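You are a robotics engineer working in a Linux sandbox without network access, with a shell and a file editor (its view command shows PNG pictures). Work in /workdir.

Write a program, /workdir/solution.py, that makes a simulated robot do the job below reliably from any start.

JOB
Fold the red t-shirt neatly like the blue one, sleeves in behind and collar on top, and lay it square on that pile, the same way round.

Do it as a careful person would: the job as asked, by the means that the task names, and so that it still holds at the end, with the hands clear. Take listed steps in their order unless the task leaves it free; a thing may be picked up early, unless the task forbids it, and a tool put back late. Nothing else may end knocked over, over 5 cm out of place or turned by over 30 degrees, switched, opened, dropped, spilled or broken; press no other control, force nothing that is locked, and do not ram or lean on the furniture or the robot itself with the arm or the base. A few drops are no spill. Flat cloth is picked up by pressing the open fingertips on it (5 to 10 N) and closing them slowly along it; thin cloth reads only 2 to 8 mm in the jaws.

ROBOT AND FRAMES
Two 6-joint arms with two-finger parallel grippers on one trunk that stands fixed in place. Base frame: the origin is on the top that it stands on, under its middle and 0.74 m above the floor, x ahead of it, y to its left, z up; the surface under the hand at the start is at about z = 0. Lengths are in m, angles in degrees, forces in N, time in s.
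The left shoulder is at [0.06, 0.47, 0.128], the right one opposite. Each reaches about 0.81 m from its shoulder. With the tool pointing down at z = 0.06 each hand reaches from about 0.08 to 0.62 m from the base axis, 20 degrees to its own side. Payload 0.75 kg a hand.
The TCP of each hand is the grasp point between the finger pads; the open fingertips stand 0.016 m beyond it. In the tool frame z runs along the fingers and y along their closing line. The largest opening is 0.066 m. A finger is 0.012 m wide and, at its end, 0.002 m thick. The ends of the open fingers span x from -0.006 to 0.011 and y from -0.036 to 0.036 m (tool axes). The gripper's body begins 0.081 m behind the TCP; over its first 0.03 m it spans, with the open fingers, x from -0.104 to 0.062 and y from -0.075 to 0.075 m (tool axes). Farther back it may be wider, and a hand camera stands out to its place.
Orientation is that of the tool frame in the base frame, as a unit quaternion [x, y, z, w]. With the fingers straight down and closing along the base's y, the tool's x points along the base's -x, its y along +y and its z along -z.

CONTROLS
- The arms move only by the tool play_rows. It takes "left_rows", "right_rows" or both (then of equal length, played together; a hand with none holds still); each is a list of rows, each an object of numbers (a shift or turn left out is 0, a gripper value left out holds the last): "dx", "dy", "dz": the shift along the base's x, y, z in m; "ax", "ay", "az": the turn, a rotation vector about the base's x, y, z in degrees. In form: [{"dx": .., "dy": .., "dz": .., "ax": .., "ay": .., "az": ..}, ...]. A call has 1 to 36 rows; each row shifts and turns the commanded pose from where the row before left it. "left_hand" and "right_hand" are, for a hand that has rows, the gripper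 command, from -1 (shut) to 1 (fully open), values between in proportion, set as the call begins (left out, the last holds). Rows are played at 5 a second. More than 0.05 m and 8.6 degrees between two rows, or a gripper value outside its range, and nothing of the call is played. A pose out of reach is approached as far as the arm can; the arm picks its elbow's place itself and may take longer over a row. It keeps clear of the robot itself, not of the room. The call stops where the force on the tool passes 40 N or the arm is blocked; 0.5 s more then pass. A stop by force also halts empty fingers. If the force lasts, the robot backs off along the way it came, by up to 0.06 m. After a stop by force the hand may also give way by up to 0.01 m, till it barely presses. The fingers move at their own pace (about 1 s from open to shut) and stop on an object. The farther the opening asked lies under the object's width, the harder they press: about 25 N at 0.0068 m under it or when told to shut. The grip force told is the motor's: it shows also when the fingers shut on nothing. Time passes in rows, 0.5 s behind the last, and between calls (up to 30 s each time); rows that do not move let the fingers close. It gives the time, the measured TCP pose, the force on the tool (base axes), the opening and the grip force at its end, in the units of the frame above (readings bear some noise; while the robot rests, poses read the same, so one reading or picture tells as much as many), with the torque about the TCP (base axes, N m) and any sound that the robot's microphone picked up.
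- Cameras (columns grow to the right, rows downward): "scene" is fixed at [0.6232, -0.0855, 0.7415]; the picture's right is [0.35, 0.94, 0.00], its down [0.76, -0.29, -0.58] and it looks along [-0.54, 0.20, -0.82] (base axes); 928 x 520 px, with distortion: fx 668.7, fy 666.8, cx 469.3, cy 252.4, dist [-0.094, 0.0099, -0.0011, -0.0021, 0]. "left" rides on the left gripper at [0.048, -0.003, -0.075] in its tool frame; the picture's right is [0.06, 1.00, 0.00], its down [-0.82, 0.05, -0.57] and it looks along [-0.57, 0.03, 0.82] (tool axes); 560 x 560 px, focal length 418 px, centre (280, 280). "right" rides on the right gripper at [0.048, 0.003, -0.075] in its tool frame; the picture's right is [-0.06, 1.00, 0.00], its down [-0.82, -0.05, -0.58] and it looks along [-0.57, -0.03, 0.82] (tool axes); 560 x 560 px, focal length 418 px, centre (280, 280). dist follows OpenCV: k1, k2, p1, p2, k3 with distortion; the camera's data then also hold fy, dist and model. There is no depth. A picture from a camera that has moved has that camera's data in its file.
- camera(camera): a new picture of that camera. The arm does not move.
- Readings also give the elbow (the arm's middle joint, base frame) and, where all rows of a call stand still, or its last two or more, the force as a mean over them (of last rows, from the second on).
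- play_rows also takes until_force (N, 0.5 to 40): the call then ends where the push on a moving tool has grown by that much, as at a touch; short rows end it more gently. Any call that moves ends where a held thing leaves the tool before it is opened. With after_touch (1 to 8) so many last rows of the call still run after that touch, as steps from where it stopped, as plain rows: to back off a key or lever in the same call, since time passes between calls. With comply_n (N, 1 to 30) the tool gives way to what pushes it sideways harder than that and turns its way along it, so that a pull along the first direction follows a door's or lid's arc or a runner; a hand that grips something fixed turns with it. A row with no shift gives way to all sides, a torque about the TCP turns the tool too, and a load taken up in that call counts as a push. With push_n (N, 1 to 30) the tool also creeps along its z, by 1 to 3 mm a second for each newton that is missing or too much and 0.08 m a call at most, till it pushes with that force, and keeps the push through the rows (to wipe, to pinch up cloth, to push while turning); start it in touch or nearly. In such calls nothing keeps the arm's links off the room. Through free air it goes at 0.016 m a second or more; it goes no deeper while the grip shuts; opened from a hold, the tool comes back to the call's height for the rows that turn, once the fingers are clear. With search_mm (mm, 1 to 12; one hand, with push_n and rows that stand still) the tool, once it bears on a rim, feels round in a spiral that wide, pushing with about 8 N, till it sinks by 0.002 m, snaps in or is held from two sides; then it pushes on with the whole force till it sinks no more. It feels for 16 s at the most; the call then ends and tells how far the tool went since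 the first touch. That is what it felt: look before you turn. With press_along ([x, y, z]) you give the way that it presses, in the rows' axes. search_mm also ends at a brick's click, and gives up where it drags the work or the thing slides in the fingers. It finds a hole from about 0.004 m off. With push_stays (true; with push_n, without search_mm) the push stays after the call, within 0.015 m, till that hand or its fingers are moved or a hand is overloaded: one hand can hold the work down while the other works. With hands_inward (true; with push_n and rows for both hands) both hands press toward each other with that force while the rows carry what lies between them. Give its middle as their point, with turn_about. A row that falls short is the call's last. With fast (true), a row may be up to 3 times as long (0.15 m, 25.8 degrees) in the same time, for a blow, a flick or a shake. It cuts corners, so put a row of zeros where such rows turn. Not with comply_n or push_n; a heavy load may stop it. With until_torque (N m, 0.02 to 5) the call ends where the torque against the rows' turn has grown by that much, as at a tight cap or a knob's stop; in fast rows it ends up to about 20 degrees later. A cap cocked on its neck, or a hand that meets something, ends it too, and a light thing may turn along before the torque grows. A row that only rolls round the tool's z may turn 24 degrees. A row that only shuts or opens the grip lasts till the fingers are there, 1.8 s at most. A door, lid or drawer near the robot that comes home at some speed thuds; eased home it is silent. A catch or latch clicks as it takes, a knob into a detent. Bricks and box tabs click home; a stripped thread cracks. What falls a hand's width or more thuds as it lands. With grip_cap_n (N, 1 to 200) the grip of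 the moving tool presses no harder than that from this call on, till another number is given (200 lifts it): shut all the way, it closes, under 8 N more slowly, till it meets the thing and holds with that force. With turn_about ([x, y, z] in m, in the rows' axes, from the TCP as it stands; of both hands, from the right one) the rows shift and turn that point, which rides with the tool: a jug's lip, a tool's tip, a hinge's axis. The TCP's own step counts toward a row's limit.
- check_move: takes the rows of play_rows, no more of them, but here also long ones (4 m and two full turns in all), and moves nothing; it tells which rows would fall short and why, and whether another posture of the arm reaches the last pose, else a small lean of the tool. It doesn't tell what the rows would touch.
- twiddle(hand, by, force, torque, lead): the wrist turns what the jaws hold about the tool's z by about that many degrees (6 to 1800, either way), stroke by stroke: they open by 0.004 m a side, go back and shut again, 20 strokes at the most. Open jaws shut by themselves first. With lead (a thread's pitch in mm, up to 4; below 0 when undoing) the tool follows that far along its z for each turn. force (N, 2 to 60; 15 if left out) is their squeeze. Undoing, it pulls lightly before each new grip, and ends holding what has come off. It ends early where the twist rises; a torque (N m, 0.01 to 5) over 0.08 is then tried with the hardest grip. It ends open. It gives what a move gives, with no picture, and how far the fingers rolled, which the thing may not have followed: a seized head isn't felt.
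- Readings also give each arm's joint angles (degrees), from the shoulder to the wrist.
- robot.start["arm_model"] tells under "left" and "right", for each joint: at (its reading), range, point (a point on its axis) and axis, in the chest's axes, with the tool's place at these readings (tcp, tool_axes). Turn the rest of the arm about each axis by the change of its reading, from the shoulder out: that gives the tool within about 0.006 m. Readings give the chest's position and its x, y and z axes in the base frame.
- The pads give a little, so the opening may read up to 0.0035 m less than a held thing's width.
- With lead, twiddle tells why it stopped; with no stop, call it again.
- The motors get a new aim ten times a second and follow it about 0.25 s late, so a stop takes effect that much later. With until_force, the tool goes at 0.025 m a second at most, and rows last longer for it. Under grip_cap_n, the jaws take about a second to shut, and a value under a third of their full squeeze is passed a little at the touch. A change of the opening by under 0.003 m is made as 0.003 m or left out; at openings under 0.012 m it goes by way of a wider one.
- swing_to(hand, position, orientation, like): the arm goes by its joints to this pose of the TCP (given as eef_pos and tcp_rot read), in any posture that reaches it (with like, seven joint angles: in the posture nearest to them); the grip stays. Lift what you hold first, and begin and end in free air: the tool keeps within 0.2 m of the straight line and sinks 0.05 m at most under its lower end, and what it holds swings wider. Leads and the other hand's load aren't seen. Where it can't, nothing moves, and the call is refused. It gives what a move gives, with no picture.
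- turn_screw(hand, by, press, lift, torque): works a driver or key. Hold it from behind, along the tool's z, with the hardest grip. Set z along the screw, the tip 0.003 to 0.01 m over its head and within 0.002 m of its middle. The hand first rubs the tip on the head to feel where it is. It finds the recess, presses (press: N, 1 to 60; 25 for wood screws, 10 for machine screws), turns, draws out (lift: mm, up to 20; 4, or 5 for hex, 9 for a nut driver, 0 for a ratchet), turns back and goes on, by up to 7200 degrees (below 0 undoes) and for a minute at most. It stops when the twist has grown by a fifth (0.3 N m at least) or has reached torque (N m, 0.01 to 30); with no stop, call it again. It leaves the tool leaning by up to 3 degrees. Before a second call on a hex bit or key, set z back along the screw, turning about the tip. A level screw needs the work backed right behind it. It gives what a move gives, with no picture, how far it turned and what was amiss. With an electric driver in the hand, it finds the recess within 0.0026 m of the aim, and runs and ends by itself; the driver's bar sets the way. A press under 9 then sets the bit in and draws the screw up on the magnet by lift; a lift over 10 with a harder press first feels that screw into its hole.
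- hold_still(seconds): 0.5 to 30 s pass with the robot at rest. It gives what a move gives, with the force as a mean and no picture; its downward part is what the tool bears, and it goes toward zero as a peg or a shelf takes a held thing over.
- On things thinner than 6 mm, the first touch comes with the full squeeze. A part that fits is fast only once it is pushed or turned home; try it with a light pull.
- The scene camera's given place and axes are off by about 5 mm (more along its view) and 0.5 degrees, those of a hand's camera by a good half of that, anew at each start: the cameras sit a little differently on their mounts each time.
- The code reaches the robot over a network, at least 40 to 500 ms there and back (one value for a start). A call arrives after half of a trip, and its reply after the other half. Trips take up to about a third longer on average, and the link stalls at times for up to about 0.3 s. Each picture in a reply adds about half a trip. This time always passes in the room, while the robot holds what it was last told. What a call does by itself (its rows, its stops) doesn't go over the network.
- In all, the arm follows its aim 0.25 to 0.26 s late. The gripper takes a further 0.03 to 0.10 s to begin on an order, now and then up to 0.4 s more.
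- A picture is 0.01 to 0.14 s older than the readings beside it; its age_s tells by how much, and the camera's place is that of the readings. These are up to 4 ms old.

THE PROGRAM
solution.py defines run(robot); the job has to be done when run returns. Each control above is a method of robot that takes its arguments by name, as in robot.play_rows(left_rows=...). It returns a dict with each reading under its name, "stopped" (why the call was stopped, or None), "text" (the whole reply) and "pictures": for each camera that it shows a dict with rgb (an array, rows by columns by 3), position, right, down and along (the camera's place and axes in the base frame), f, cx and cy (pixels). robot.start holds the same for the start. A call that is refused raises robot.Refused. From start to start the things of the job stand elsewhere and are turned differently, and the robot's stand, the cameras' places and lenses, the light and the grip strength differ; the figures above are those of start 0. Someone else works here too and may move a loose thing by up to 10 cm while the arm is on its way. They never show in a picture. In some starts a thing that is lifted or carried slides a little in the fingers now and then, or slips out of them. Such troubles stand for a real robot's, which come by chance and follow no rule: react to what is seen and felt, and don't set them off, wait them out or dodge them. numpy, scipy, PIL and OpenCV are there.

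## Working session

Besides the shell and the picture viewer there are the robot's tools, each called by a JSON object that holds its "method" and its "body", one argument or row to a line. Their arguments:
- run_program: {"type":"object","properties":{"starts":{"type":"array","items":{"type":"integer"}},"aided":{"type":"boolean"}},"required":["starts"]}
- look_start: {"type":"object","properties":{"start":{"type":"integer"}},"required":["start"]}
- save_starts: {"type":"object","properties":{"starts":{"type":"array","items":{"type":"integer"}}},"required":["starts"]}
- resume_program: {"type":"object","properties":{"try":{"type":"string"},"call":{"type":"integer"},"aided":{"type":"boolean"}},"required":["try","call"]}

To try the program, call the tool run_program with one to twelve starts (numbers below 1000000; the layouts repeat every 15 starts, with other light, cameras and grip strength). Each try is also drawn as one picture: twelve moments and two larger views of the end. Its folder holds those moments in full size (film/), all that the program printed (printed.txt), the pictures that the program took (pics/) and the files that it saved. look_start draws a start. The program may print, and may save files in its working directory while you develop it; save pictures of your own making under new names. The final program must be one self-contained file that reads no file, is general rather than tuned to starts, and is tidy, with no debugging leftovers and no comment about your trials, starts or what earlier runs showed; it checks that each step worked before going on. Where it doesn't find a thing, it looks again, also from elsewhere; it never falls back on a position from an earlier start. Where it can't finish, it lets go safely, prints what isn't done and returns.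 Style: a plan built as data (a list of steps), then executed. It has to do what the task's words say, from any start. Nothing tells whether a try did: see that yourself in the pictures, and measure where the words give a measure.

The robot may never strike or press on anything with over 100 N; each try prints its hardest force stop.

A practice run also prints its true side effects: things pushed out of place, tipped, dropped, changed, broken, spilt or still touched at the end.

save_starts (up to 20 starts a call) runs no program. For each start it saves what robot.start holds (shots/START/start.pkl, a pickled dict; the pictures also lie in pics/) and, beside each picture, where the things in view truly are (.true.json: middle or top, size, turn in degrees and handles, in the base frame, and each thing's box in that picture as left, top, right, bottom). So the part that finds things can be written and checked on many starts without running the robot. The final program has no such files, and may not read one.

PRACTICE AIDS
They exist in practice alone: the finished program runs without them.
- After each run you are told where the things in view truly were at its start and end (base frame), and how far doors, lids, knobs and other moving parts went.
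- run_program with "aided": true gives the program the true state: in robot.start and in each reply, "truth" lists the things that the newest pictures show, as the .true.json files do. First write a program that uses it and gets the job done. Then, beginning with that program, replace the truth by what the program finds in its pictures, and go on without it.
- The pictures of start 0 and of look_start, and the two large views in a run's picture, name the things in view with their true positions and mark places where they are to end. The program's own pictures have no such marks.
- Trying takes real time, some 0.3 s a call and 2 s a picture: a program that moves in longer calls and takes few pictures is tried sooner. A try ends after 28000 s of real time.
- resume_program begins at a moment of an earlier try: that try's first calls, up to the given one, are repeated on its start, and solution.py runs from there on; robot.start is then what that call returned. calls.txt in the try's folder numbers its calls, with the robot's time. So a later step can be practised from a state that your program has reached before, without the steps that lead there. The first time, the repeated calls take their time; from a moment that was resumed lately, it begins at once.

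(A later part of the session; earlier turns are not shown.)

```bash
cd /workdir; cat src/e_carry.py; cat src/g_plan.py
```

```text
# ---------------------------------------------------------------- carrying with two hands

class Station(collections.namedtuple("Station", "middle z spin tilt span inward", defaults=(0, 0 * X, None, 10))):
    """Where two hands hold the line between their pinches; with no inward, they lean as at the pinch."""

    def poses(self, grasps):
        line = (grasps["left"] - grasps["right"])[:2]
        along, span = turned(unit(line), self.spin), self.span or np.linalg.norm(line) - 0.003
        poses = {}
        for hand, grasp in grasps.items():
            lean = turned(grasp[4:], self.spin) if self.inward is None else -SIDE[hand] * along * self.inward
            poses[hand] = np.r_[self.middle + SIDE[hand] * along * span / 2, self.z, grasp[3] + self.spin, self.tilt + lean]
        return poses


class Swing(collections.namedtuple("Swing", "goals angle z tilt")):
    """Where two pinches are when they have gone so far along an arch, which stands at height z, to their goals."""

    def poses(self, grasps):
        back, up = way(self.angle)
        poses = {}
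        for hand, grasp in grasps.items():
            half = (self.goals[hand] - grasp[:2]) / 2
            height = self.z + 0.75 * up * np.linalg.norm(half)
            poses[hand] = grasp + np.r_[half * (1 - back), height, 0, -unit(half) * self.tilt]
        return poses


def choose_grasps(spots, legs, inward, closing=None):
    """Pinches at two spots, by default across the line between them, that leave the wrists the most room."""
    along = unit(spots["left"] - spots["right"])
    closing = heading(along) + 90 if closing is None else heading(closing)
    options = []
    for yaws in itertools.product(*(yaws_for(hand, spots[hand], closing) for hand in HANDS)):
        for lean in range(inward, 46, 3):
            grasps = {hand: pinch_pose(hand, spots[hand], yaw, -SIDE[hand] * lean * (along @ way(yaw)))
                      for hand, yaw in zip(HANDS, yaws)}
            if gap_between(grasps) > 0.015:
                route = [grasps] + [at.poses(grasps) for leg in legs for at in leg]
                rolls = np.abs([[posture(hand, poses[hand])[3] for hand in HANDS] for poses in route]).max(0)
                if rolls.max() < 185:
                    options.append((rolls.sum() + 20 * np.maximum(rolls - 155, 0).sum() + 3 * lean, grasps))
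                break
    expect(options, "there is no room for both hands")
    return min(options, key=lambda option: option[0])[1]


def between_hands(a, b):
    """Two spots, each given to the hand on its side."""
    return dict(zip(HANDS, sorted((a, b), key=lambda spot: -spot[1])))


def span_of(spots):
    return np.linalg.norm(spots["left"] - spots["right"])


def spin_to(spots, up):
    """The turn that brings the line between two spots square to a direction."""
    return wrap(heading(up) + 90 - heading(spots["left"] - spots["right"]))


# ---------------------------------------------------------------- pushing with one hand

def pushing_route(box, goal, up, run_up):
    """Fingertip poses that push a box toward a goal and a heading, as far as one hand can with its fingertips leading."""
    quarter = round(heading(turned(goal - box.middle, -heading(box.up))) / 90)
    ahead, behind = turned(box.up, 90 * quarter), (box.length, box.width)[quarter % 2] / 2 + 0.008
    travel, aside = turned(goal - box.middle, -heading(ahead))
    course = turned((1, np.clip(1.15 * aside / max(travel, 0.001), -0.35, 0.35)), heading(ahead))
    spin = np.clip(wrap(heading(up) - heading(box.up)), -100 * travel, 100 * travel)

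    def stroke(hand):
        yaw = heading(ahead) if quarter % 2 else yaws_for(hand, box.middle - ahead * behind, heading(ahead) + 90)[0]
        with contextlib.suppress(Trouble):
            for part in np.linspace(0, 1, 2 + int(travel / 0.04)):
                lever = turned(course * behind + ahead * run_up * (part == 0), spin * part)
                spot = box.middle + course * travel * part - lever
                pose = pinch_pose(hand, spot, yaw + spin * part, 12 * (way(yaw) @ ahead), leeway=0)
                expect(-4 < pose[4:] @ ahead < 25, "the fingers would not meet the box low enough")
                yield {hand: pose}

    return max((list(stroke(hand)) for hand in sorted(HANDS, key=lambda hand: -SIDE[hand] * goal[1])), key=len)
# ---------------------------------------------------------------- the plan
# A step whose check fails is done again up to "repeats" times; any other setback
# leads back to clearing the bench and spreading the shirt anew.

Step = collections.namedtuple("Step", "goal action check repeats")
PLAN = [
    Step("find the shirt and the pile", Job.survey, Job.room_to_work, 3),
    Step("clear the bench", Job.clear_bench, Job.pile_home, 8),
    Step("spread the shirt", Job.spread, Job.hem, 0),
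    Step("lay it flat, front up", Job.lay_flat, Job.lies_even, 4),
    Step("fold one side and sleeve behind", Job.fold_first_side, Job.first_fold, 0),
    Step("fold the other side and sleeve behind", Job.fold_second_side, Job.strip, 0),
    Step("turn the shirt lengthwise", Job.turn_lengthwise, Job.strip, 0),
    Step("fold it in half, collar on top", Job.fold_across, Job.packet, 0),
    Step("make room for the pile", Job.slide_aside, Job.room_made, 2),
    Step("line the pile up", Job.line_up_pile, Job.pile_in_line, 4),
    Step("slide the pile to where both hands reach it", Job.fetch_pile, Job.pile_near, 5),
    Step("lay the shirt square on the pile", Job.lay_on_pile, Job.on_pile, 0),
    Step("slide the pile back to its place", Job.return_pile, Job.pile_home, 8),
    Step("see that the shirt has stayed square on it", Job.inspect, Job.pile_covered, 0),
]
RESTART, RETURN = 1, len(PLAN) - 2
MOST_MISSES = 6
PATIENCE = 2400  # s of the robot's time after which the job is not begun anew


def attempt(job, step, setbacks):
    """Does a step until its check passes; gives the last setback if it never does."""
    job.misses = 0
    while True:
        acted = False
        note(TAG.__setitem__(0, step.action.__name__.replace("_", "")) or "begin")
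        try:
            step.action(job)
            acted = True
            step.check(job)
            return None
        except setbacks as setback:
            note("SETBACK", setback, "")
            with contextlib.suppress(*setbacks):
                job.free_hands()
            job.misses += 1
            harmless = isinstance(setback, Missed) and not acted
            if job.misses > (MOST_MISSES if harmless else step.repeats * acted):
                job.lies = job.lies if acted else "anyhow"
                return setback


def run(robot):
    job, done = Job(robot), 0
    setbacks = (Trouble, robot.Refused)
    while done < len(PLAN):
        setback = attempt(job, PLAN[done], setbacks)
        if setback is None:
            done += 1
        elif RESTART < done < RETURN and job.arms.reading["t"] < PATIENCE:
            done = RESTART
        else:
            if job.home and done < RETURN:
                attempt(job, PLAN[RETURN], setbacks)
            undone = [step for step in PLAN[done:] if job.home or step is not PLAN[RETURN]]
            print(f"Stopped, as {setback}. Not done: " + "; ".join(step.goal for step in undone) + ".")
            break
    with contextlib.suppress(*setbacks):
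        job.arms.park(HANDS)
```

```bash
cd /workdir; cat src/d_arms.py; sed -n 280,300p src/f_job.py
```

```text
# ---------------------------------------------------------------- moving

PARKED = {hand: np.array([0.33, 0.3 * SIDE[hand], 0.33, 0, 10, 0]) for hand in HANDS}


def pinch_pose(hand, spot, yaw, slant=0.0, floor=0.0, leeway=60):
    """The reachable pose, jaws level and nearest to this yaw and slant, with the fingertips on a spot."""
    options = itertools.product(range(-leeway, leeway + 1, 5), range(-45, 46, 3))
    for twist, lean in sorted(options, key=lambda option: 1.5 * option[0] ** 2 + (option[1] - slant) ** 2):
        pose = np.r_[spot, floor, yaw + twist, way(yaw + twist) * lean]
        if not (strain(hand, pose) or strain(hand, shifted(pose, up=0.05)) or meets_trunk(pose)):
            return pose
    raise Trouble("the place is out of reach")


def yaws_for(hand, spot, closing):
    """The yaws, within the wrist's roll, at which the jaws close along that heading."""
    out = heading(spot - SHOULDER[hand][:2])
    nearest = wrap(closing + 90 - out, 180)
    return [out + roll for roll in (nearest, nearest - 180, nearest + 180) if abs(roll) < 160]


def view_pose(hand, target, both):
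    """A high pose whose camera sees the target between the open fingers."""
    out = unit(target - SHOULDER[hand][:2])
    place = np.r_[SHOULDER[hand][:2] + 0.4 * out, 0.48 if both else 0.44]
    if both:
        place[1] = SIDE[hand] * max(SIDE[hand] * place[1], 0.07)
    sight = unit(np.r_[target, -0.09] - place)
    below = np.r_[SIDE[hand] * Y if both else -out, 0]
    below = unit(below - sight * (below @ sight))
    return as_pose(hand, place, Rotation.align_vectors([sight, below], [[-0.74, 0, 0.672], [-0.672, 0, -0.74]])[0])


def kept_apart(poses, gap=0.02):
    """The poses, within reach and with the wrists leant away from each other as needed."""
    poses = {hand: within_reach(hand, pose) for hand, pose in poses.items()}
    for _ in range(25):
        if len(poses) < 2 or gap_between(poses) > gap:
            break
        across = unit(poses["left"][:2] - poses["right"][:2])
        poses = {hand: within_reach(hand, poses[hand] - np.r_[0, 0, 0, 0, 2 * SIDE[hand] * across]) for hand in HANDS}
    return poses


def subdivided(route, step, turn):
    """The route with enough poses between for the given shift and turn a row."""
    fine = route[:1]
    for start, end in zip(route, route[1:]):
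        change = {hand: end[hand] - start[hand] for hand in start}
        count = int(np.ceil(max(max(np.linalg.norm(c[:3]) / step, (abs(c[3]) + np.linalg.norm(c[4:])) / turn, 1)
                                for c in change.values())))
        fine += [{hand: start[hand] + change[hand] * (k + 1) / count for hand in start} for k in range(count)]
    return fine


class Calibration:
    """How far the hands truly are from where they are read, learnt from the corrections of their cameras.

    The unknowns are, for each arm, six joint offsets and the turn and shift of the camera on
    its mount, and then the shift, turn and scale of the chart against the base frame.
    """

    ARM_DOUBT = np.r_[np.radians([1, 0.2, 0.2, 3, 2, 3, 0.2, 0.2, 0.2]), [0.002] * 3]
    CHART_DOUBT = 0.005, 0.005, 0.01, 0.005
    NOISE = np.repeat([np.radians(0.15), 0.0007], 3)

    def __init__(self):
        self.weights = np.diag(np.r_[self.ARM_DOUBT, self.ARM_DOUBT, self.CHART_DOUBT] ** -2)
        self.evidence, self.values = np.zeros((2, len(self.weights)))

    @staticmethod
    def effects(hand, pose, on_camera):
        """How each unknown turns the hand or its camera about the TCP, and shifts it."""
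        wrist, elbow, _, _ = posture(hand, pose)
        tool, tcp, up = attitude(pose).as_matrix(), on_tool(pose, TCP), np.eye(3)[2]
        level, forearm = unit(np.cross(up, wrist)), unit(wrist - elbow)
        axes = np.array([up, level, level, forearm, unit(np.cross(forearm, tool[:, 2])), tool[:, 2]])
        levers = tcp - SHOULDER[hand] - [0 * up, 0 * up, elbow, wrist, wrist, wrist]
        arm = np.c_[np.c_[axes, np.cross(axes, levers)].T, np.kron(np.eye(2), tool) * on_camera]
        chart = np.c_[np.eye(6)[:, 3:5], np.r_[up, np.cross(up, tcp)], np.r_[0 * up, tcp]]
        return np.hstack([arm * (hand == other) for other in HANDS] + [chart])

    def learn(self, hand, pose, fix):
        rows = self.effects(hand, pose, True) / self.NOISE[:, None]
        self.weights += rows.T @ rows
        self.evidence += rows.T @ (fix / self.NOISE)
        self.values = np.linalg.solve(self.weights, self.evidence)
        note("cal", np.degrees(self.values[:6]).round(1), np.degrees(self.values[12:18]).round(1), "res", (rows @ self.values - fix / self.NOISE).round(1))

    def error(self, hand, pose, on_camera=False):
        return self.effects(hand, pose, on_camera) @ self.values

    def true_pose(self, hand, read):
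        turn, shift = self.error(hand, read).reshape(2, 3)
        pose = as_pose(hand, on_tool(read, TCP) + shift, Rotation.from_rotvec(turn) * attitude(read))
        return np.r_[pose[:3], read[3] + wrap(pose[3] - read[3]), pose[4:]]

    def as_read(self, hand, pose):
        read = pose
        for _ in range(6):
            read = read + pose - self.true_pose(hand, read)
        return read


class Arms:
    """Plays routes, which are lists of {hand: pose}."""

    def __init__(self, robot):
        self.robot, self.reading = robot, robot.start
        self.shut = dict.fromkeys(HANDS, False)
        self.calibration = Calibration()

    def read(self, hand):
        return as_pose(hand, np.array(self.reading[hand + "_eef_pos"]), Rotation.from_quat(self.reading[hand + "_tcp_rot"]))

    def pose(self, hand):
        return self.calibration.true_pose(hand, self.read(hand))

    def moved(self, hands, across=(0, 0), up=0.0):
        return {hand: shifted(self.pose(hand), across, up) for hand in hands}

    def raised(self, hands, z):
        return {hand: shifted(self.pose(hand), up=max(0, z - self.pose(hand)[2])) for hand in hands}

    def holds(self, hand, thickness=0.001):
        return self.shut[hand] and self.reading[hand + "_width"] > thickness

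    def view(self, camera, picture=None):
        picture = picture or self.robot.camera(camera=camera)["pictures"][camera]
        if camera not in HANDS:
            return View(picture)
        view = View(picture, self.reading[camera + "_eef_pos"], self.reading[camera + "_width"])
        view.fix = self.calibration.error(camera, self.read(camera), on_camera=True)
        return view

    def play(self, route, step=0.045, turn=8, opening=None, pause=0, **options):
        hands = list(route[0])
        route = [kept_apart(poses, 0.01) for poses in route]
        route = [{hand: self.calibration.as_read(hand, pose) for hand, pose in poses.items()} for poses in route]
        route = [{hand: self.read(hand) for hand in hands}] + route
        route = route[:1] + [kept_apart(poses, 0.01) for poses in subdivided(route, step, turn)[1:]]
        limit = 3 if options.get("fast") else 1
        route = subdivided(route, 0.047 * limit, 8.5 * limit) + route[-1:] * pause
        for first in range(0, len(route) - 1, 36):
            part, call = route[first:first + 37], dict(options)
            for hand in hands:
                call[hand + "_rows"] = [self.row(a[hand], b[hand]) for a, b in zip(part, part[1:])]
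                if opening is not None:
                    call[hand + "_hand"], self.shut[hand] = 2 * opening / WIDE_OPEN - 1, opening == 0
            self.reading = self.robot.play_rows(**call)
            if self.reading["stopped"] and "until_force" not in options:
                raise Trouble(self.reading["stopped"])
            if any(np.linalg.norm(self.read(hand)[:3] - part[-1][hand][:3]) > 0.06 for hand in hands):
                raise Trouble("a hand did not get where it was sent")

    @staticmethod
    def row(start, end):
        shift = on_tool(end, TCP) - on_tool(start, TCP)
        turn = (attitude(end) * attitude(start).inv()).as_rotvec(degrees=True)
        return dict(zip(("dx", "dy", "dz", "ax", "ay", "az"), np.r_[shift.round(6), turn.round(3)].tolist()))

    def park(self, hands):
        hands = [hand for hand in hands if np.linalg.norm((self.pose(hand) - PARKED[hand])[:3]) > 0.05]
        if hands:
            self.play([self.raised(hands, 0.2), {hand: PARKED[hand] for hand in hands}], step=0.07, turn=16, fast=True)

    def hover(self, grasps, opening):
        above = [{hand: shifted(pose, up=z) for hand, pose in grasps.items()} for z in (0.16, 0.06)]
        self.play([self.raised(grasps, 0.15), kept_apart(above[0])], step=0.06, turn=14, opening=opening, fast=True)
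        self.play(above[1:], step=0.035)

    def press(self, grasps, push):
        """Sets the fingertips down and pushes till they bear and sink no more."""
        self.play([{hand: shifted(pose, up=0.01) for hand, pose in grasps.items()}], step=0.02)
        for _ in range(5):
            before = self.moved(grasps)
            self.play([before], pause=2, push_n=push, press_along=[0, 0, -1])
            sunk = max(before[hand][2] - self.pose(hand)[2] for hand in grasps)
            if sunk < 0.002 and min(self.reading[hand + "_force"][2] for hand in grasps) > 0.8 * push:
                break

    def rub(self, route, push):
        """Sets the fingertips down at the route's start and takes them along it with that push."""
        self.press(route[0], push)
        for poses in route[1:]:
            poses = {hand: shifted(pose, up=self.pose(hand)[2] - pose[2]) for hand, pose in poses.items()}
            self.play([poses], step=0.012, push_n=push, press_along=[0, 0, -1])
            behind = max(np.linalg.norm((self.pose(hand) - poses[hand])[:2]) for hand in poses)
            expect(behind < 0.03, "the fingers are stuck")

    def pinch(self, grasps, push):
        self.press(grasps, push)
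        self.play([self.moved(grasps)], opening=0)

    def skim(self, route, z):
        """Takes one hand's fingertips along a route just above the table, in strokes that hold the height."""
        hand, = route[0]
        strokes = route[:1] + subdivided(route[:2], 0.03, 8) + subdivided(route[1:-1:2] + route[-1:], 0.08, 15)[1:]
        for count, poses in enumerate(strokes):
            under_way = count > 3 and self.pose(hand)[2] > 0.007
            self.play([{hand: shifted(poses[hand], up=z)}], step=0.012, **({} if under_way else {"until_force": 16}))
            behind, above = np.linalg.norm((self.pose(hand) - poses[hand])[:2]), self.pose(hand)[2] - z
            expect(behind < 0.09, "the fingers are stuck")
            expect(above < 0.003 or self.reading[hand + "_force"][2] < 8, "the fingers bear on something")
            z += 0.002 * (behind > 0.015 and above < 0)

    def let_go(self, hands, ahead, opening=0.02):
        """Opens a little and wipes the pinched ridge flat on the way out."""
        self.play([self.moved(hands)], opening=opening)
        self.play([self.moved(hands, ahead * 0.03, 0.012), self.moved(hands, ahead * 0.05, 0.08)])
            places = [(0.54, self.lane(-0.05, 0.16, 0.24), z) for z in (0.45, 0.06)]
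        else:
            places = [(0.53, y + side * 0.2, 0.6), (0.22, y - side * 0.14, 0.08), (0.17, y - side * 0.19, 0.015)]
        route = [{hand: np.r_[place, here[3], 0, 0]} for place in [(*here[:2], 0.3)] + places]
        self.whereabouts = np.mean(places, axis=0)[:2]
        self.arms.play(route[:2], step=0.04, pause=4)
        self.arms.play(route[2:], step=0.04)
        self.arms.let_go([hand], 0 * X, 0.04)

    def draw_out(self, spot, floor=0.0):
        hand = "left" if spot[1] + self.bench[1] > 0 else "right"
        self.arms.park([other for other in HANDS if other != hand])
        self.take({hand: pinch_pose(hand, spot, heading(spot - SHOULDER[hand][:2]), floor=floor)}, Pinch(0.032))
        self.trail(hand)

    def free_hands(self):
        """Lays down what the hands still hold and lifts them."""
        holding = sorted(filter(self.arms.holds, HANDS), key=lambda hand: -SIDE[hand] * self.bench[1])[:1]
        others = [hand for hand in HANDS if hand not in holding]
        self.arms.play([self.arms.moved(others)], opening=WIDE_OPEN)
        self.arms.play([self.arms.raised(others, 0.15)])
```

```bash
cd /workdir; cat src/a_geometry.py; cat dev/shear.py; cat dev/build.py; cat dev/exp.py; ls runs | tail -5; ls runs/024* | head -30
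```

```text
"""Spreads the red t-shirt, folds it like the blue one and lays it on that pile."""
import collections
import contextlib
import itertools

import cv2
import numpy as np
from scipy.optimize import least_squares
from scipy.spatial.transform import Rotation


class Trouble(Exception):
    """A step did not have the result that it should have."""


class Missed(Trouble):
    """A step broke off without harm and can simply be begun again."""


def expect(condition, complaint, kind=Trouble):
    if not condition:
        raise kind(complaint)


# ---------------------------------------------------------------- plane geometry

X, Y = np.eye(2)


def unit(v):
    return np.asarray(v, float) / (np.linalg.norm(v) + 1e-12)


def heading(v):
    return np.degrees(np.arctan2(v[1], v[0]))


def way(angle):
    return np.array([np.cos(np.radians(angle)), np.sin(np.radians(angle))])


def turned(v, angle):
    return np.asarray(v, float) @ np.array([way(angle), way(angle + 90)])


def wrap(angle, period=360):
    return (angle + period / 2) % period - period / 2


# ---------------------------------------------------------------- the arms
# A pose is [x, y, z, yaw, lean x, lean y] of the fingertips. At yaw 0 the jaws close
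# along y; the lean, in degrees from straight down, is the way that the fingers point.

HANDS = ("left", "right")
SIDE = {"left": 1, "right": -1}
SHOULDER = {hand: np.array([0.06, 0.47 * SIDE[hand], 0.128]) for hand in HANDS}
UPPER_ARM, FOREARM, WIDE_OPEN, TRUNK_RADIUS = 0.306, 0.3, 0.066, 0.04
WRIST, TCP, FINGERTIP = np.array([(0, 0, -0.2), (0, 0, 0), (0.002, 0, 0.016)])  # in the tool frame
DOWN = Rotation.from_quat([0, 1, 0, 0])
GRIPPER_BALLS = np.array([
    (0, 0, -0.02, 0.015), (0, 0, -0.055, 0.028), (0, 0.055, -0.09, 0.028), (0, -0.055, -0.09, 0.028),
    (0, 0, -0.1, 0.038), (-0.078, 0, -0.1, 0.034), (0.048, 0, -0.085, 0.018),
    (0, 0, -0.15, 0.038), (0, 0, -0.2, 0.042)])


def leaning(lean):
    return Rotation.from_rotvec([lean[1], -lean[0], 0], degrees=True)


def attitude(pose):
    return leaning(pose[4:]) * Rotation.from_euler("z", pose[3], degrees=True) * DOWN


def on_tool(pose, points):
    return pose[:3] + attitude(pose).apply(points - FINGERTIP)


def as_pose(hand, tcp, rotation):
    along = rotation.apply([0, 0, 1])
    lean = unit(along[:2]) * np.degrees(np.arccos(np.clip(-along[2], -1, 1)))
    yaw = heading((leaning(lean).inv() * rotation).apply([-1, 0, 0]))
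    out = heading(tcp + rotation.apply(WRIST) - SHOULDER[hand])
    return np.r_[tcp + rotation.apply(FINGERTIP), out + wrap(yaw - out), lean]


def shifted(pose, across=(0, 0), up=0.0):
    return pose + np.r_[across, up, 0, 0, 0]


def posture(hand, pose):
    """Wrist and elbow as seen from the shoulder, the wrist's bend (down, sideways) and its roll."""
    wrist = on_tool(pose, WRIST) - SHOULDER[hand]
    out = heading(wrist)
    span = np.clip(np.linalg.norm(wrist), 0.05, UPPER_ARM + FOREARM - 1e-6)
    slope = np.arctan2(np.hypot(*wrist[:2]), wrist[2])
    slope += np.arccos((FOREARM ** 2 + span ** 2 - UPPER_ARM ** 2) / (2 * FOREARM * span))
    forearm = Rotation.from_euler("ZY", [np.radians(out), slope])
    twist, pitch, roll = (forearm.inv() * attitude(pose)).as_euler("ZYZ", degrees=True)
    roll = out - pose[3] + wrap(roll - out + pose[3])
    return wrist, wrist - forearm.apply([0, 0, FOREARM]), pitch * way(twist), roll


def strain(hand, pose):
    """1 where the pose lies too far out for the arm, -1 where too near or the wrist too straight, else 0."""
    wrist, _, bend, _ = posture(hand, pose)
    if np.linalg.norm(wrist) > 0.586 or np.linalg.norm(bend) > 118:
        return 1
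    straight = bend[0] + 0.3 * abs(bend[1]) < 16
    return -1 if straight or np.hypot(*wrist[:2]) < (0.23 if wrist[2] < 0.25 else 0.1) else 0


def meets_trunk(pose):
    centres = on_tool(pose, GRIPPER_BALLS[:, :3])
    return (np.hypot(*centres[:, :2].T) - GRIPPER_BALLS[:, 3]).min() < TRUNK_RADIUS


def within_reach(hand, pose):
    """The pose, leant and rolled as little as the arm needs to get there."""
    pose = np.array(pose, float)
    out = unit(pose[:2] - SHOULDER[hand][:2])
    for _ in range(90):
        need = strain(hand, pose) * out - meets_trunk(pose) * X
        if not need.any():
            break
        pose[4:] += need
    roll = posture(hand, pose)[3]
    pose[3] += roll - np.clip(roll, -165, 165)
    return pose


def arm_balls(hand, pose):
    """Centres and radii of balls that cover the gripper and the forearm."""
    wrist, elbow, _, _ = posture(hand, pose)
    forearm = SHOULDER[hand] + np.linspace(wrist, elbow, 7)[1:]
    centres = np.vstack([on_tool(pose, GRIPPER_BALLS[:, :3]), forearm])
    return centres, np.r_[GRIPPER_BALLS[:, 3], [0.04] * len(forearm)]


def gap_between(poses):
    (a, ra), (b, rb) = (arm_balls(hand, poses[hand]) for hand in HANDS)
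    return (np.linalg.norm(a[:, None] - b, axis=2) - ra[:, None] - rb).min()
from lib import *
from verify import load
import os
def pairs(D):
    fs=sorted(glob.glob(D+'/pics/*_left.json')); out=[]
    for f in fs[1:]:
        g=[g for g in (f'{D}/pics/%03d_right.json'%(int(f.split('/')[-1][:3])+j) for j in (1,2)) if os.path.exists(g)]
        if g and min(json.load(open(x))['position'][2] for x in (f,g[0]))>.4: out.append((f,g[0]))
    return out
def stages(D):
    P=pairs(D); W=[[load(f) for f in p] for p in P[:14]]; A=[]
    for k,w in enumerate(W):
        if k<4: continue
        register(w); S=Shape(w,'red',.01); b=S.tightest_box(X)
        if b.length>.35 and b.width<.22 and S.area>.05 and S.area>.85*b.length*b.width: break
    else: return None
    return W[k:k+6]
if __name__=='__main__':
  ims=[];lab=[]
  for it in sys.argv[1:]:
    run,ss=it.split(':')
    for s in ss.split(','):
        W=stages(f'/workdir/runs/{int(run):03d}_start{s}'); register(W[0]+W[1]); register(W[2])
        S=Shape(W[0],'red',.004); b=S.tightest_box(X); c=b.middle+b.up*.1
        for k in (1,2):
            if k==2: c=Shape(W[2],'red',.015).middle
            g=Grid(c-.13,c+.13,.26/320); A=[v.from_above(('rgb',),g,.008)[0] for v in W[k]]
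            im=np.ascontiguousarray(np.where((g.xy[...,1]>c[1])[...,None],A[0],A[1])*1.35)
            if k==1:
                for q in S.outline[::3]: dot(im,g,q,r=0)
            ims.append(im); lab.append(f'{s} y{b.middle[1]:.2f} '+('fold','slid')[k-1])
  show(ims,6,lab)
import glob,sys,pickle,re,numpy as np
parts=[open(f).read() for f in sorted(glob.glob('/workdir/src/*.py'))]
if len(sys.argv)>1:
    K={tuple(float(x) for x in np.round(pickle.load(open(f,'rb'))['left_eef_pos'],4)):int(f.split('/')[-2]) for f in glob.glob('/workdir/shots/*/start.pkl')}
    parts+=[open('/workdir/dev/hook.py').read(),'KEYS='+repr(K)+'\n']+[open('/workdir/dev/'+f).read() for f in sys.argv[1:]]
s='\n\n'.join(parts)
if len(sys.argv)==1:
    s=re.sub(r'(?m)^ *note\(.*\n','',s); s=re.sub(r'VAR\.get\("\w+", ([^()]*)\)',r'\1',s); assert 'VAR' not in s and 'note(' not in s
compile(s,'s','exec'); open('/workdir/solution.py','w').write(s)
TABLE_OF_VARS = {'all': dict(wall=6500)}
024_start81
024_start82
024_start83
024_start84
024_start86
runs/024_start72:
calls.txt
film
film.png
pics
printed.txt
solution.py

runs/024_start73:
calls.txt
film
film.png
pics
printed.txt
solution.py

runs/024_start74:
calls.txt
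film
film.png
pics
printed.txt
solution.py

runs/024_start76:
calls.txt
film
film.png
pics
printed.txt
```

```bash
cd /workdir; cat dev/hook.py; head -c 1500 runs/024_start80/calls.txt; echo; grep -n "foldacross" runs/023_start65/printed.txt | cut -c1-260 | head -40
```

```text
# ---- development hook
import pickle, time, traceback, collections
VAR = {}
TAG = ['start']; T0 = time.time()
np.set_printoptions(precision=3, suppress=True, linewidth=200, legacy='1.25')
def _f(a):
    if isinstance(a, (float, np.floating)): return '%.3f' % a
    if isinstance(a, (list, tuple)): return '(' + ' '.join(map(_f, a)) + ')'
    return str(a)
def note(*a):
    if a == ('',) * len(a) if all(isinstance(x, str) for x in a) else False: return
    with open('log.txt', 'a') as f: f.write('[%d] %s ' % (time.time() - T0, TAG[0]) + ' '.join(map(_f, a)) + '\n')
class Spy:
    def __init__(s, r):
        s.r = r; s.start = r.start; s.Refused = r.Refused; s.last = r.start; s.n = 0; s.truth = {}; s.keep(r.start)
    def keep(s, r):
        for t in r.get('truth') or []: s.truth[t['name']] = t
    def play_rows(s, **k):
        if time.time() - T0 > VAR.get('wall', 1e9): raise Enough
        s.n += 1; before = s.last; r = s.last = s.r.play_rows(**k)
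        o = []
        for h in HANDS:
            if h + '_rows' in k:
                g = np.array(before[h + '_eef_pos']) + np.sum([[x['dx'], x['dy'], x['dz']] for x in k[h + '_rows']], 0)
                p = as_pose(h, np.array(r[h + '_eef_pos']), Rotation.from_quat(r[h + '_tcp_rot']))
                o += [h[0], p[:3], p[3:].round().astype(int), 'e', ((r[h + '_eef_pos'] - g) * 1000).round().astype(int), 'F', np.round(r[h + '_force']).astype(int), 'w%.1f' % (1000 * r[h + '_width'])]
        note('#%d t%.0f' % (s.n, r['t']), *o, r['stopped'] or '', *[l for l in r['text'].split('\n') if 'reach' in l or 'sound' in l])
        return r
    def camera(s, camera):
        s.n += 1; r = s.r.camera(camera=camera); s.keep(r)
        near = camera != 'scene' and s.last[camera + '_eef_pos'][2] < .3
        pickle.dump(dict(r, last={k: v for k, v in s.last.items() if k != 'pictures'}), open(f'shot_{s.n:03d}_{camera}_{"near" * bool(near)}{TAG[0]}.pkl', 'wb'))
        if camera == 'right' and not near and s.truth: note('#%d truth' % s.n, {k: v for k, v in s.truth.get('red merino t-shirt', {}).items() if k not in ('name', 'box', 'centre')})
        if camera == 'right' and not near and s.truth and 'pile' in TAG[0]: note('slabs', [(np.array(t['centre'][:2]), t.get('yaw')) for n, t in s.truth.items() if n.startswith('folded')])
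        return r
_run = run
def run(robot):
    key = tuple(np.round(robot.start['left_eef_pos'], 4)); s = KEYS.get(key)
    VAR.update(TABLE_OF_VARS.get('all', {})); VAR.update(TABLE_OF_VARS.get(s, {})); note('start', s, VAR)
    spy = Spy(robot)
    try: _run(spy)
    except Enough: print('enough')
    except Exception as e: note('CRASH', traceback.format_exc()); print('CRASH', repr(e)[:100])
    TAG[0] = 'end'; spy.camera('scene')
class Enough(BaseException): pass
1 3.4 s play_rows
2 3.6 s camera
3 4.0 s camera
4 4.3 s camera
5 8.6 s play_rows
6 11.9 s play_rows
7 12.1 s camera
8 16.4 s play_rows
9 17.9 s play_rows
10 18.1 s camera
11 18.5 s camera
12 19.9 s play_rows
13 21.3 s play_rows
14 22.6 s play_rows
15 28.3 s play_rows
16 32.1 s play_rows
17 35.0 s play_rows
18 36.8 s play_rows
19 38.2 s play_rows
20 42.3 s play_rows
21 42.5 s camera
22 42.8 s camera
23 48.1 s play_rows
24 49.7 s play_rows
25 49.9 s camera
26 50.3 s camera
27 51.7 s play_rows
28 53.0 s play_rows
29 54.3 s play_rows
30 55.7 s play_rows
31 61.4 s play_rows
32 66.0 s play_rows
33 69.7 s play_rows
34 70.9 s play_rows
35 72.2 s play_rows
36 76.2 s play_rows
37 76.4 s camera
38 76.8 s camera
39 83.7 s play_rows
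40 85.3 s play_rows
41 85.5 s camera
42 85.8 s camera
43 87.3 s play_rows
44 88.6 s play_rows
45 90.0 s play_rows
46 95.8 s play_rows
47 103.4 s play_rows
48 107.2 s play_rows
49 108.1 s play_rows
50 109.4 s play_rows
51 113.5 s play_rows
52 113.8 s camera
53 114.1 s camera
54 120.0 s play_rows
55 121.5 s play_rows
56 121.8 s camera
57 122.1 s camera
58 123.6 s play_rows
59 124.9 s play_rows
60 126.3 s play_rows
61 127.6 s play_rows
62 133.3 s play_rows
63 135.3 s play_rows
64 137.4 s play_rows
65 138.5 s play_rows
66 139.9 s play_rows
67 144.1 s play_rows
68 144.2 s camera
69 144.6 s camera
70 150.9 s play_rows
71 152.5 s play_rows
72 152.7 s camera
73 153.0 s camera
74 154.5 s play_rows
75 155.8 s play_rows
76 157.2 s play_rows
77 159.1 s play_rows
78 161.0 
```

```bash
cd /workdir; cat src/c_shape.py; cat dev/verify.py; cat dev/stick.py; cat dev/lib.py
```

```text
# ---------------------------------------------------------------- shapes

class Box(collections.namedtuple("Box", "middle up length width")):
    """A level rectangle whose length runs along up."""

    def beyond(self, points):
        """How far points lie outside the box."""
        return (abs(turned(points - self.middle, -heading(self.up))) - np.array(self[2:]) / 2).max(-1)


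class Shape:
    """The largest patch of one colour that all the views show on a level plane."""

    def __init__(self, views, colour, z):
        self.views, self.colour, self.z = views, colour, z
        coloured, clear = np.swapaxes([view.from_above((colour, "clear"), z=z) for view in views], 0, 1)
        mask = morph(morph(clear.any(0) & (coloured | ~clear).all(0), cv2.MORPH_CLOSE, 1), cv2.MORPH_OPEN, 1)
        rims = cv2.findContours(mask.astype(np.uint8), cv2.RETR_EXTERNAL, cv2.CHAIN_APPROX_NONE)[0]
        rim = max(rims, key=cv2.contourArea, default=np.zeros((1, 1, 2), np.int32))
        self.mask = cv2.drawContours(np.zeros(TABLE.shape, np.uint8), [rim], 0, 1, cv2.FILLED) > 0
        self.outline = TABLE.place(rim[:, 0, ::-1])
        self.area = self.mask.sum() * TABLE.cell ** 2
        self.middle = TABLE.xy[self.mask].mean(0)
        self.found = self.area > 0.008
        self.unseen = TABLE.xy[morph(self.mask, cv2.MORPH_DILATE, 2) & ~clear.any(0)]
        self.whole = self.found and not len(self.unseen)

    def has_moved(self, view):
        """Whether a close view shows the patch elsewhere."""
        coloured, wood, clear = view.from_above((self.colour, "wood", "clear"), z=self.z)
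        wrong = coloured & ~morph(self.mask, cv2.MORPH_DILATE, 8) | wood & morph(self.mask, cv2.MORPH_ERODE, 8)
        near = clear & (np.linalg.norm(TABLE.xy - view.pivot[:2], axis=2) < 0.09)
        note("moved", (wrong & near).sum() / max(1, near.sum()))
        return (wrong & near).sum() > 0.07 * near.sum()

    def farthest(self, direction):
        return self.outline[np.argmax(self.outline @ direction)]

    def farthest_from(self, point):
        return self.outline[np.argmax(np.linalg.norm(self.outline - point, axis=1))]

    def rim_from(self, start, direction):
        """Where a ray from inside last leaves the shape."""
        ray = start + np.arange(0, 0.5, 0.001)[:, None] * direction
        return ray[max(np.flatnonzero(TABLE.sample(self.mask, ray)), default=0)]

    def edge(self, start, outward, half_length):
        """A straight stretch of the outline: its middle, outward normal and unevenness."""
        across = turned(outward, 90)
        stations = np.linspace(-half_length, half_length, 25)
        depth = np.array([(self.rim_from(start + across * s, outward) - start) @ outward for s in stations])
        slope = np.sort((depth[12:] - depth[:13]) / half_length)[2:-2].mean()
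        level = depth - slope * stations
        return start + outward * np.median(level), unit(outward - slope * across), np.ptp(level)

    def inside_tip(self, tip, depth):
        """The point that lies so far inside a tip of the outline."""
        cells = TABLE.xy[self.mask]
        return tip + depth * unit(cells[np.linalg.norm(cells - tip, axis=1) < 0.035].mean(0) - tip)

    def box(self, up, margin=0.0):
        local = turned(self.outline, -heading(up))
        size = np.ptp(local, axis=0) + TABLE.cell + 2 * margin
        return Box(turned((local.min(0) + local.max(0)) / 2, heading(up)), up, *size)

    def tightest_box(self, near):
        boxes = [self.box(turned(near, angle)) for angle in np.arange(-45, 45, 0.5)]
        return min(boxes, key=lambda box: box.length * box.width)

    def squared_box(self, near):
        """The box that runs along the two sides and the lower edge."""
        up = self.tightest_box(near).up
        normals = {side: self.edge(self.middle, turned(up, side), 0.06)[1] for side in (90, 180, 270)}
        return self.box(unit(sum(turned(normal, -side) for side, normal in normals.items())))

    def overhang(self, box):
        """How far anything sticks out beyond the two sides or the lower edge."""
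        sides = [turned(box.up, side) for side in (90, 180, 270)]
        return max((self.farthest(side) - self.edge(box.middle, side, 0.06)[0]) @ side for side in sides)

    def collar(self, up, spine):
        """The lowest point of a front neckline's seam on the line up from spine, and how clearly the seam shows."""
        grid = Grid(self.outline.min(0) - 0.01, self.outline.max(0) + 0.01, 0.001)
        allowed = TABLE.sample(self.mask, grid.xy + up * 0.027) & ~TABLE.sample(self.mask, grid.xy + up * 0.07)
        allowed &= abs((grid.xy - spine) @ turned(up, 90)) < 0.04
        best = (self.middle, 0.0)
        for view in self.views:
            light, cloth = view.from_above(("light", self.colour), grid, self.z)
            cloth = morph(morph(cloth, cv2.MORPH_CLOSE, 3) & TABLE.sample(self.mask, grid.xy), cv2.MORPH_ERODE, 4)
            if not cloth.any():
                continue
            dark = blur_within(light, cloth, 3) - blur_within(light, cloth, 1.2)
            dark = np.tanh(dark / (3 * np.median(abs(dark[cloth])) + 1e-6)).astype(np.float32) * cloth
            for radius, swing in itertools.product((0.046, 0.052, 0.058, 0.064), (-10, 0, 10)):
                arc = (turned(up, swing) - way(heading(up) + swing + np.linspace(-60, 60, 200)).T) * radius
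                kernel = np.zeros((141, 141), np.float32)
                np.add.at(kernel, tuple(np.round(70 + arc / grid.cell).astype(int).T), 1 / len(arc))
                score = cv2.filter2D(dark, -1, kernel, borderType=cv2.BORDER_CONSTANT) * allowed
                if score.max() > best[1]:
                    apex = grid.place(np.unravel_index(score.argmax(), score.shape))
                    best = (apex + (turned(up, swing) - up) * radius, score.max())
        return best
from lib import *
from PIL import Image
CAM={'left':([.048,-.003,-.075],[[.06,1,0],[-.82,.05,-.57],[-.57,.03,.82]]),'right':([.048,.003,-.075],[[-.06,1,0],[-.82,-.05,-.58],[-.57,-.03,.82]])}
def load(f):
    p=json.load(open(f)); p['rgb']=np.array(Image.open(f[:-4]+'png').convert('RGB')); c=f[:-5].split('_')[-1]
    if c=='scene': return View(p)
    R=Rotation.align_vectors([p[k] for k in('right','down','along')],CAM[c][1])[0]
    return View(p,np.array(p['position'])-R.apply(CAM[c][0]))
if __name__=='__main__':
  run=int(sys.argv[1]); TRUE=eval(sys.argv[2]); ims=[];lab=[]
  for s,(x,y,yaw) in TRUE.items():
    D=f'/workdir/runs/{run:03d}_start{s}'; fs=[f for f in sorted(glob.glob(D+'/pics/*.json')) if json.load(open(f))['position'][2]>.4 and '/000_' not in f]
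    num=lambda f:int(f.split('/')[-1][:3])
    first=[load(f) for f in fs if num(f)<11]; register(first); G=np.array([v.grain() for v in first]); chart=(G.sum(0)/np.maximum(1,(G!=0).sum(0))).astype(np.float32)
    last=[load(f) for f in fs if num(f)>num(fs[-1])-5]; ties=register(last,chart)
    S=Shape(last,'red',.056); P=Box(np.array([x,y]),way(yaw+90),.199,.18); b=S.squared_box(P.up); q=S.box(P.up)
    d=turned(q.middle-P.middle,-heading(P.up)); h=(np.array(q[2:])-P[2:])/2; c,cl=S.collar(b.up,b.middle)
    print(s,'size %3.0fx%3.0f'%(1000*b.length,1000*b.width),'edges(far,near,left,right)',np.round(1000*np.array([h[0]+d[0],h[0]-d[0],h[1]+d[1],h[1]-d[1]])).astype(int),'turn %.1f'%(heading(b.up)-heading(P.up)),'collar %3.0f (%.2f)'%(1000*(c-b.middle)@turned(b.up,90),cl),'out %.0f'%(1000*S.overhang(b)),'fill %.2f'%(S.area/b.length/b.width),ties,flush=True)
    g=Grid(P.middle-.14,P.middle+.14,.28/400); v=max(last,key=lambda v:v.from_above(('clear',),g,.056)[0].sum()); im=np.ascontiguousarray(v.from_above(('rgb',),g,.056)[0]*1.25)
    for a in (1,-1):
        for e in (1,-1): dot(im,g,P.middle+turned((a*.0995,e*.09),heading(P.up)),r=3)
    ims.append(im); lab.append(str(s))
  show(ims,4,lab)
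from lib import *
def shape(D,tag,k):
    G=[]
    for f in sorted(glob.glob(f'{D}/shot_*_left_{tag}.pkl')):
        g=glob.glob(f'{D}/shot_%03d_right_{tag}.pkl'%(int(f.split('shot_')[1].split('_')[0])+1))
        if g: G.append([f]+g)
    return [loadview(f) for f in G[k]] if len(G)>k else None
def stick(S):
    box=S.squared_box(X); o=[]
    for a in (90,180,270):
        d=turned(box.up,a); p=S.edge(box.middle,d,.06)[0]; o.append(1000*(S.farthest(d)-p)@d)
    c,cl=S.collar(box.up,box.middle)
    return '%s %3.0fx%3.0f f%.2f c%3.0f %.2f'%(np.round(o).astype(int),1000*box.length,1000*box.width,S.area/box.length/box.width,1000*(c-box.middle)@turned(box.up,90),cl)
for run in sys.argv[1:]:
  for D in sorted(glob.glob(f'/workdir/runs/{int(run):03d}_*')):
    o=[]
    for tag,k,z in (('foldacross',0,.015),('slideaside',0,.015),('layonpile',1,.056)):
        v=shape(D,tag,k)
        if v: register(v); o.append(stick(Shape(v,'red',z)))
    print(D[-11:],' | '.join(o),flush=True)
import glob,pickle,sys,time,json
for _f in sorted(glob.glob('/workdir/src/*.py')): exec(compile(open(_f).read(),_f,'exec'))
np.set_printoptions(precision=3,suppress=True,linewidth=170)
def loadview(f):
    r=pickle.load(open(f,'rb')); c,p=list(r['pictures'].items())[0]
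    v=View(p) if c=='scene' else View(p,r['last'][c+'_eef_pos'],r['last'][c+'_width'])
    v.truth={t['name']:t for t in r.get('truth') or []}; v.name=f.split('shot_')[1][:-4]; v.last=r['last']; v.cam=c
    return v
def startviews(s):
    S=pickle.load(open(f'/workdir/shots/{s}/start.pkl','rb'))
    return {c:View(p) if c=='scene' else View(p,S[c+'_eef_pos'],S[c+'_width']) for c,p in S['pictures'].items()}
def show(ims,cols,labels=None,flip=True,scale=1):
    o=[]
    for k,i in enumerate(ims):
        i=np.clip(i,0,255).astype(np.uint8)
        if i.ndim==2: i=np.dstack([i]*3)
        i=np.ascontiguousarray(i[::-1,::-1] if flip else i)
        if scale!=1: i=cv2.resize(i,None,fx=scale,fy=scale,interpolation=cv2.INTER_AREA if scale<1 else cv2.INTER_CUBIC)
        if labels: cv2.putText(i,labels[k],(3,13),0,.45,(255,255,255),1)
        o.append(i)
    while len(o)%cols: o.append(o[0]*0)
    cv2.imwrite('/workdir/pics/m.png',np.vstack([np.hstack(o[i:i+cols]) for i in range(0,len(o),cols)])[...,::-1])
def dot(im,g,xy,col=(0,255,0),r=2):
    p=(np.array(xy)[:2]-g.low)/g.cell; cv2.circle(im,(int(round(p[1])),int(round(p[0]))),r,col,-1)
def note(*a): pass
```

```bash
cd /workdir; for s in 60 63 65 67 71 66; do echo == $s; grep "foldacross" runs/023_start$s/log.txt | grep -v " cal \|moved\|neat\|begin" | cut -c1-230 | sed -n '4,9p' | sed 's/^\[[0-9]*\] foldacross//'; done
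```

```text
== 60
 #87 t174 l [0.162 0.072 0.003] [-87   3 -26] e [ 1 -2 -5] F [0 0 7] w45.8 r [ 0.167 -0.059  0.01 ] [88  1 30] e [ 1  2 -4] F [-1 -1  7] w46.1 
 #88 t176 l [0.162 0.072 0.003] [-87   3 -26] e [0 0 0] F [-2  0  9] w45.8 r [ 0.167 -0.059  0.01 ] [88  1 30] e [0 0 0] F [ 0 -2  7] w46.1 
 #89 t182 l [0.166 0.072 0.004] [-87   3 -27] e [4 0 1] F [2 0 8] w7.0 r [ 0.168 -0.058  0.01 ] [88  1 30] e [1 1 0] F [ 1 -1  6] w4.1 
 #90 t184 l [0.287 0.086 0.119] [-87  -1 -24] e [ -7   4 -10] F [-3  2  0] w4.3 r [ 0.292 -0.057  0.126] [89 -3 29] e [ -7  -3 -11] F [-2 -1 -1] w3.8 
 #91 t186 l [0.486 0.087 0.021] [-87 -23 -29] e [ 1 -3  3] F [ 2 -1  3] w4.3 r [ 0.495 -0.044  0.027] [ 89 -19  37] e [1 1 0] F [-7 -4  2] w3.8 
 #92 t187 l [0.485 0.089 0.017] [-87 -24 -29] e [-1  2 -4] F [-8  4  2] w20.3 r [ 0.496 -0.044  0.019] [ 89 -19  38] e [ 1  0 -8] F [8 5 2] w20.0 
== 63
 #89 t181 l [ 0.152 -0.02   0.008] [-88   2 -31] e [ 0 -3 -4] F [-1  1  7] w45.9 r [ 0.152 -0.132  0.006] [89  3 27] e [ 1  1 -5] F [1 0 6] w45.9 
 #90 t183 l [ 0.152 -0.02   0.008] [-88   2 -31] e [0 0 0] F [0 2 6] w45.9 r [ 0.151 -0.133  0.006] [90  2 27] e [ 0 -1  0] F [ 0 -3  6] w45.9 
 #91 t184 l [ 0.155 -0.021  0.009] [-87   3 -31] e [4 0 1] F [0 2 8] w4.8 r [ 0.154 -0.132  0.006] [89  2 26] e [2 1 1] F [ 1 -2  8] w4.5 
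 #92 t187 l [ 0.28  -0.012  0.118] [-88  -1 -31] e [ -8   5 -13] F [-3  3 -1] w4.5 r [ 0.281 -0.136  0.12 ] [88 -1 27] e [-8 -3 -9] F [-3 -2  0] w3.9 
 #93 t190 l [ 0.483 -0.02   0.019] [-88 -14 -43] e [ 1 -5  4] F [0 0 1] w4.5 r [ 0.481 -0.13   0.013] [ 87 -25  26] e [1 1 0] F [-8 -4  2] w3.6 
 #94 t191 l [ 0.482 -0.019  0.009] [-87 -14 -43] e [ -1   1 -11] F [ 8 -6  2] w20.4 r [ 0.481 -0.13   0.013] [ 87 -25  25] e [0 0 0] F [-1  0  1] w19.6 
== 65
 #89 t166 l [ 0.151 -0.023  0.003] [-94   3 -27] e [ 0 -1 -7] F [1 0 4] w45.8 r [ 0.157 -0.142  0.006] [92  2 27] e [ 1  2 -4] F [ 0 -1  7] w45.9 
 #90 t167 l [ 0.152 -0.025  0.003] [-94   3 -28] e [ 0 -1  0] F [-1  1  7] w45.7 r [ 0.157 -0.143  0.006] [92  1 26] e [0 0 0] F [ 1 -2 10] w46.2 
 #91 t169 l [ 0.153 -0.025  0.003] [-94   3 -28] e [2 0 0] F [1 4 7] w3.5 r [ 0.16  -0.142  0.007] [92  2 27] e [3 1 1] F [ 0 -1  8] w5.6 
 #92 t171 l [ 0.279 -0.017  0.113] [-93   0 -27] e [ -7   3 -12] F [-3  4  0] w3.4 r [ 0.282 -0.148  0.114] [92 -2 27] e [ -8  -4 -11] F [-4  0 -1] w5.1 
 #93 t173 l [ 0.471 -0.022  0.013] [-93 -13 -38] e [-1 -2  3] F [ 1 -2  2] w3.4 r [ 0.478 -0.139  0.014] [ 91 -26  25] e [0 2 1] F [-6 -3  3] w5.3 
 #94 t179 l [ 0.471 -0.02   0.01 ] [-93 -13 -38] e [ 0  2 -4] F [-3  1  2] w20.4 r [ 0.479 -0.139  0.014] [ 91 -26  25] e [0 0 0] F [-1 -1  0] w20.3 
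== 67
 #89 t171 l [ 0.151 -0.012  0.008] [-86   2 -28] e [ 1 -3 -3] F [-1  0  8] w46.1 r [ 0.15  -0.139  0.002] [97  0 25] e [-1  3 -4] F [0 0 7] w46.1 
 #90 t172 l [ 0.151 -0.012  0.007] [-86   2 -28] e [0 0 0] F [0 1 8] w46.1 r [ 0.151 -0.14   0.001] [98  1 24] e [ 0 -1  0] F [-1 -1  6] w46.1 
 #91 t174 l [ 0.151 -0.012  0.008] [-86   2 -28] e [1 0 1] F [0 2 7] w3.6 r [ 0.153 -0.14   0.002] [97  1 24] e [2 0 0] F [ 0 -1 10] w3.6 
 #92 t176 l [ 0.277 -0.006  0.118] [-87  -2 -26] e [ -7   2 -13] F [-4  4 -1] w3.6 r [ 0.278 -0.147  0.115] [96 -2 23] e [-9 -4 -9] F [-3 -2  0] w3.6 
 #93 t179 l [ 0.474 -0.007  0.02 ] [-86 -16 -40] e [-2  0  0] F [-8  6  3] w3.6 r [ 0.476 -0.136  0.011] [ 94 -27  22] e [1 3 0] F [-8 -5  2] w3.2 
 #94 t180 l [ 0.476 -0.007  0.019] [-87 -16 -40] e [ 1  0 -1] F [-8  6  1] w20.5 r [ 0.477 -0.136  0.01 ] [ 94 -27  22] e [ 1  0 -1] F [-5 -2  1] w20.5 
== 71
 #90 t188 l [0.15  0.123 0.003] [-93  -1 -26] e [ 1 -2 -2] F [-1  1  8] w45.8 r [0.156 0.008 0.011] [82  2 34] e [ 1  2 -4] F [ 1 -1  5] w46.1 
 #91 t189 l [0.15  0.123 0.003] [-93  -1 -26] e [0 0 0] F [-1  0  9] w45.8 r [0.155 0.008 0.01 ] [83  2 34] e [ 0  0 -1] F [ 0 -4  8] w46.1 
 #92 t190 l [0.155 0.123 0.004] [-93  -1 -27] e [ 5 -1  1] F [1 0 8] w5.5 r [0.158 0.008 0.01 ] [82  2 33] e [2 1 1] F [ 1 -2  9] w5.5 
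 #93 t193 l [0.275 0.131 0.121] [-93  -6 -25] e [-8  4 -9] F [-2  0 -1] w4.1 r [0.277 0.004 0.129] [85 -3 34] e [-11  -4 -10] F [-3 -3 -1] w3.6 
 #94 t196 l [0.478 0.13  0.022] [-94 -30 -28] e [ 0 -1  1] F [-8  4  3] w4.3 r [0.486 0.012 0.028] [ 84 -16  47] e [0 3 0] F [-5 -4  4] w3.6 
 #95 t197 l [0.478 0.13  0.023] [-94 -30 -28] e [0 0 1] F [-6  3  0] w20.2 r [0.488 0.012 0.027] [ 84 -15  47] e [2 0 0] F [0 0 1] w19.4 
== 66
 #88 t168 l [0.151 0.057 0.007] [-92   1 -31] e [ 1 -3 -3] F [-1  1  7] w46.1 r [ 0.151 -0.052  0.005] [92  0 29] e [ 2  2 -3] F [-1  0  7] w45.8 
 #89 t169 l [0.151 0.058 0.007] [-93   0 -30] e [0 1 0] F [0 3 6] w46.1 r [ 0.151 -0.053  0.004] [92  0 28] e [ 0 -1 -1] F [-1 -2  6] w45.8 
 #90 t175 l [0.153 0.057 0.008] [-92   1 -30] e [ 2 -1  1] F [1 0 7] w6.0 r [ 0.157 -0.052  0.005] [91  0 28] e [5 0 1] F [ 0 -1  8] w4.3 
 #91 t177 l [0.282 0.058 0.115] [-92  -2 -28] e [ -6   4 -13] F [-2  2 -1] w3.8 r [ 0.274 -0.07   0.117] [92 -4 26] e [ -7  -5 -10] F [-4 -2 -1] w4.3 
 #92 t180 l [0.478 0.038 0.016] [-90 -20 -33] e [ 1 -2  5] F [-2  1  3] w3.8 r [ 0.472 -0.072  0.017] [ 91 -28  31] e [1 5 0] F [-9 -4  2] w4.1 
 #93 t182 l [0.478 0.039 0.006] [-90 -20 -34] e [  0   1 -10] F [ 8 -5  2] w19.9 r [ 0.471 -0.072  0.012] [ 91 -27  32] e [ 0  0 -6] F [9 6 3] w19.7 
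```

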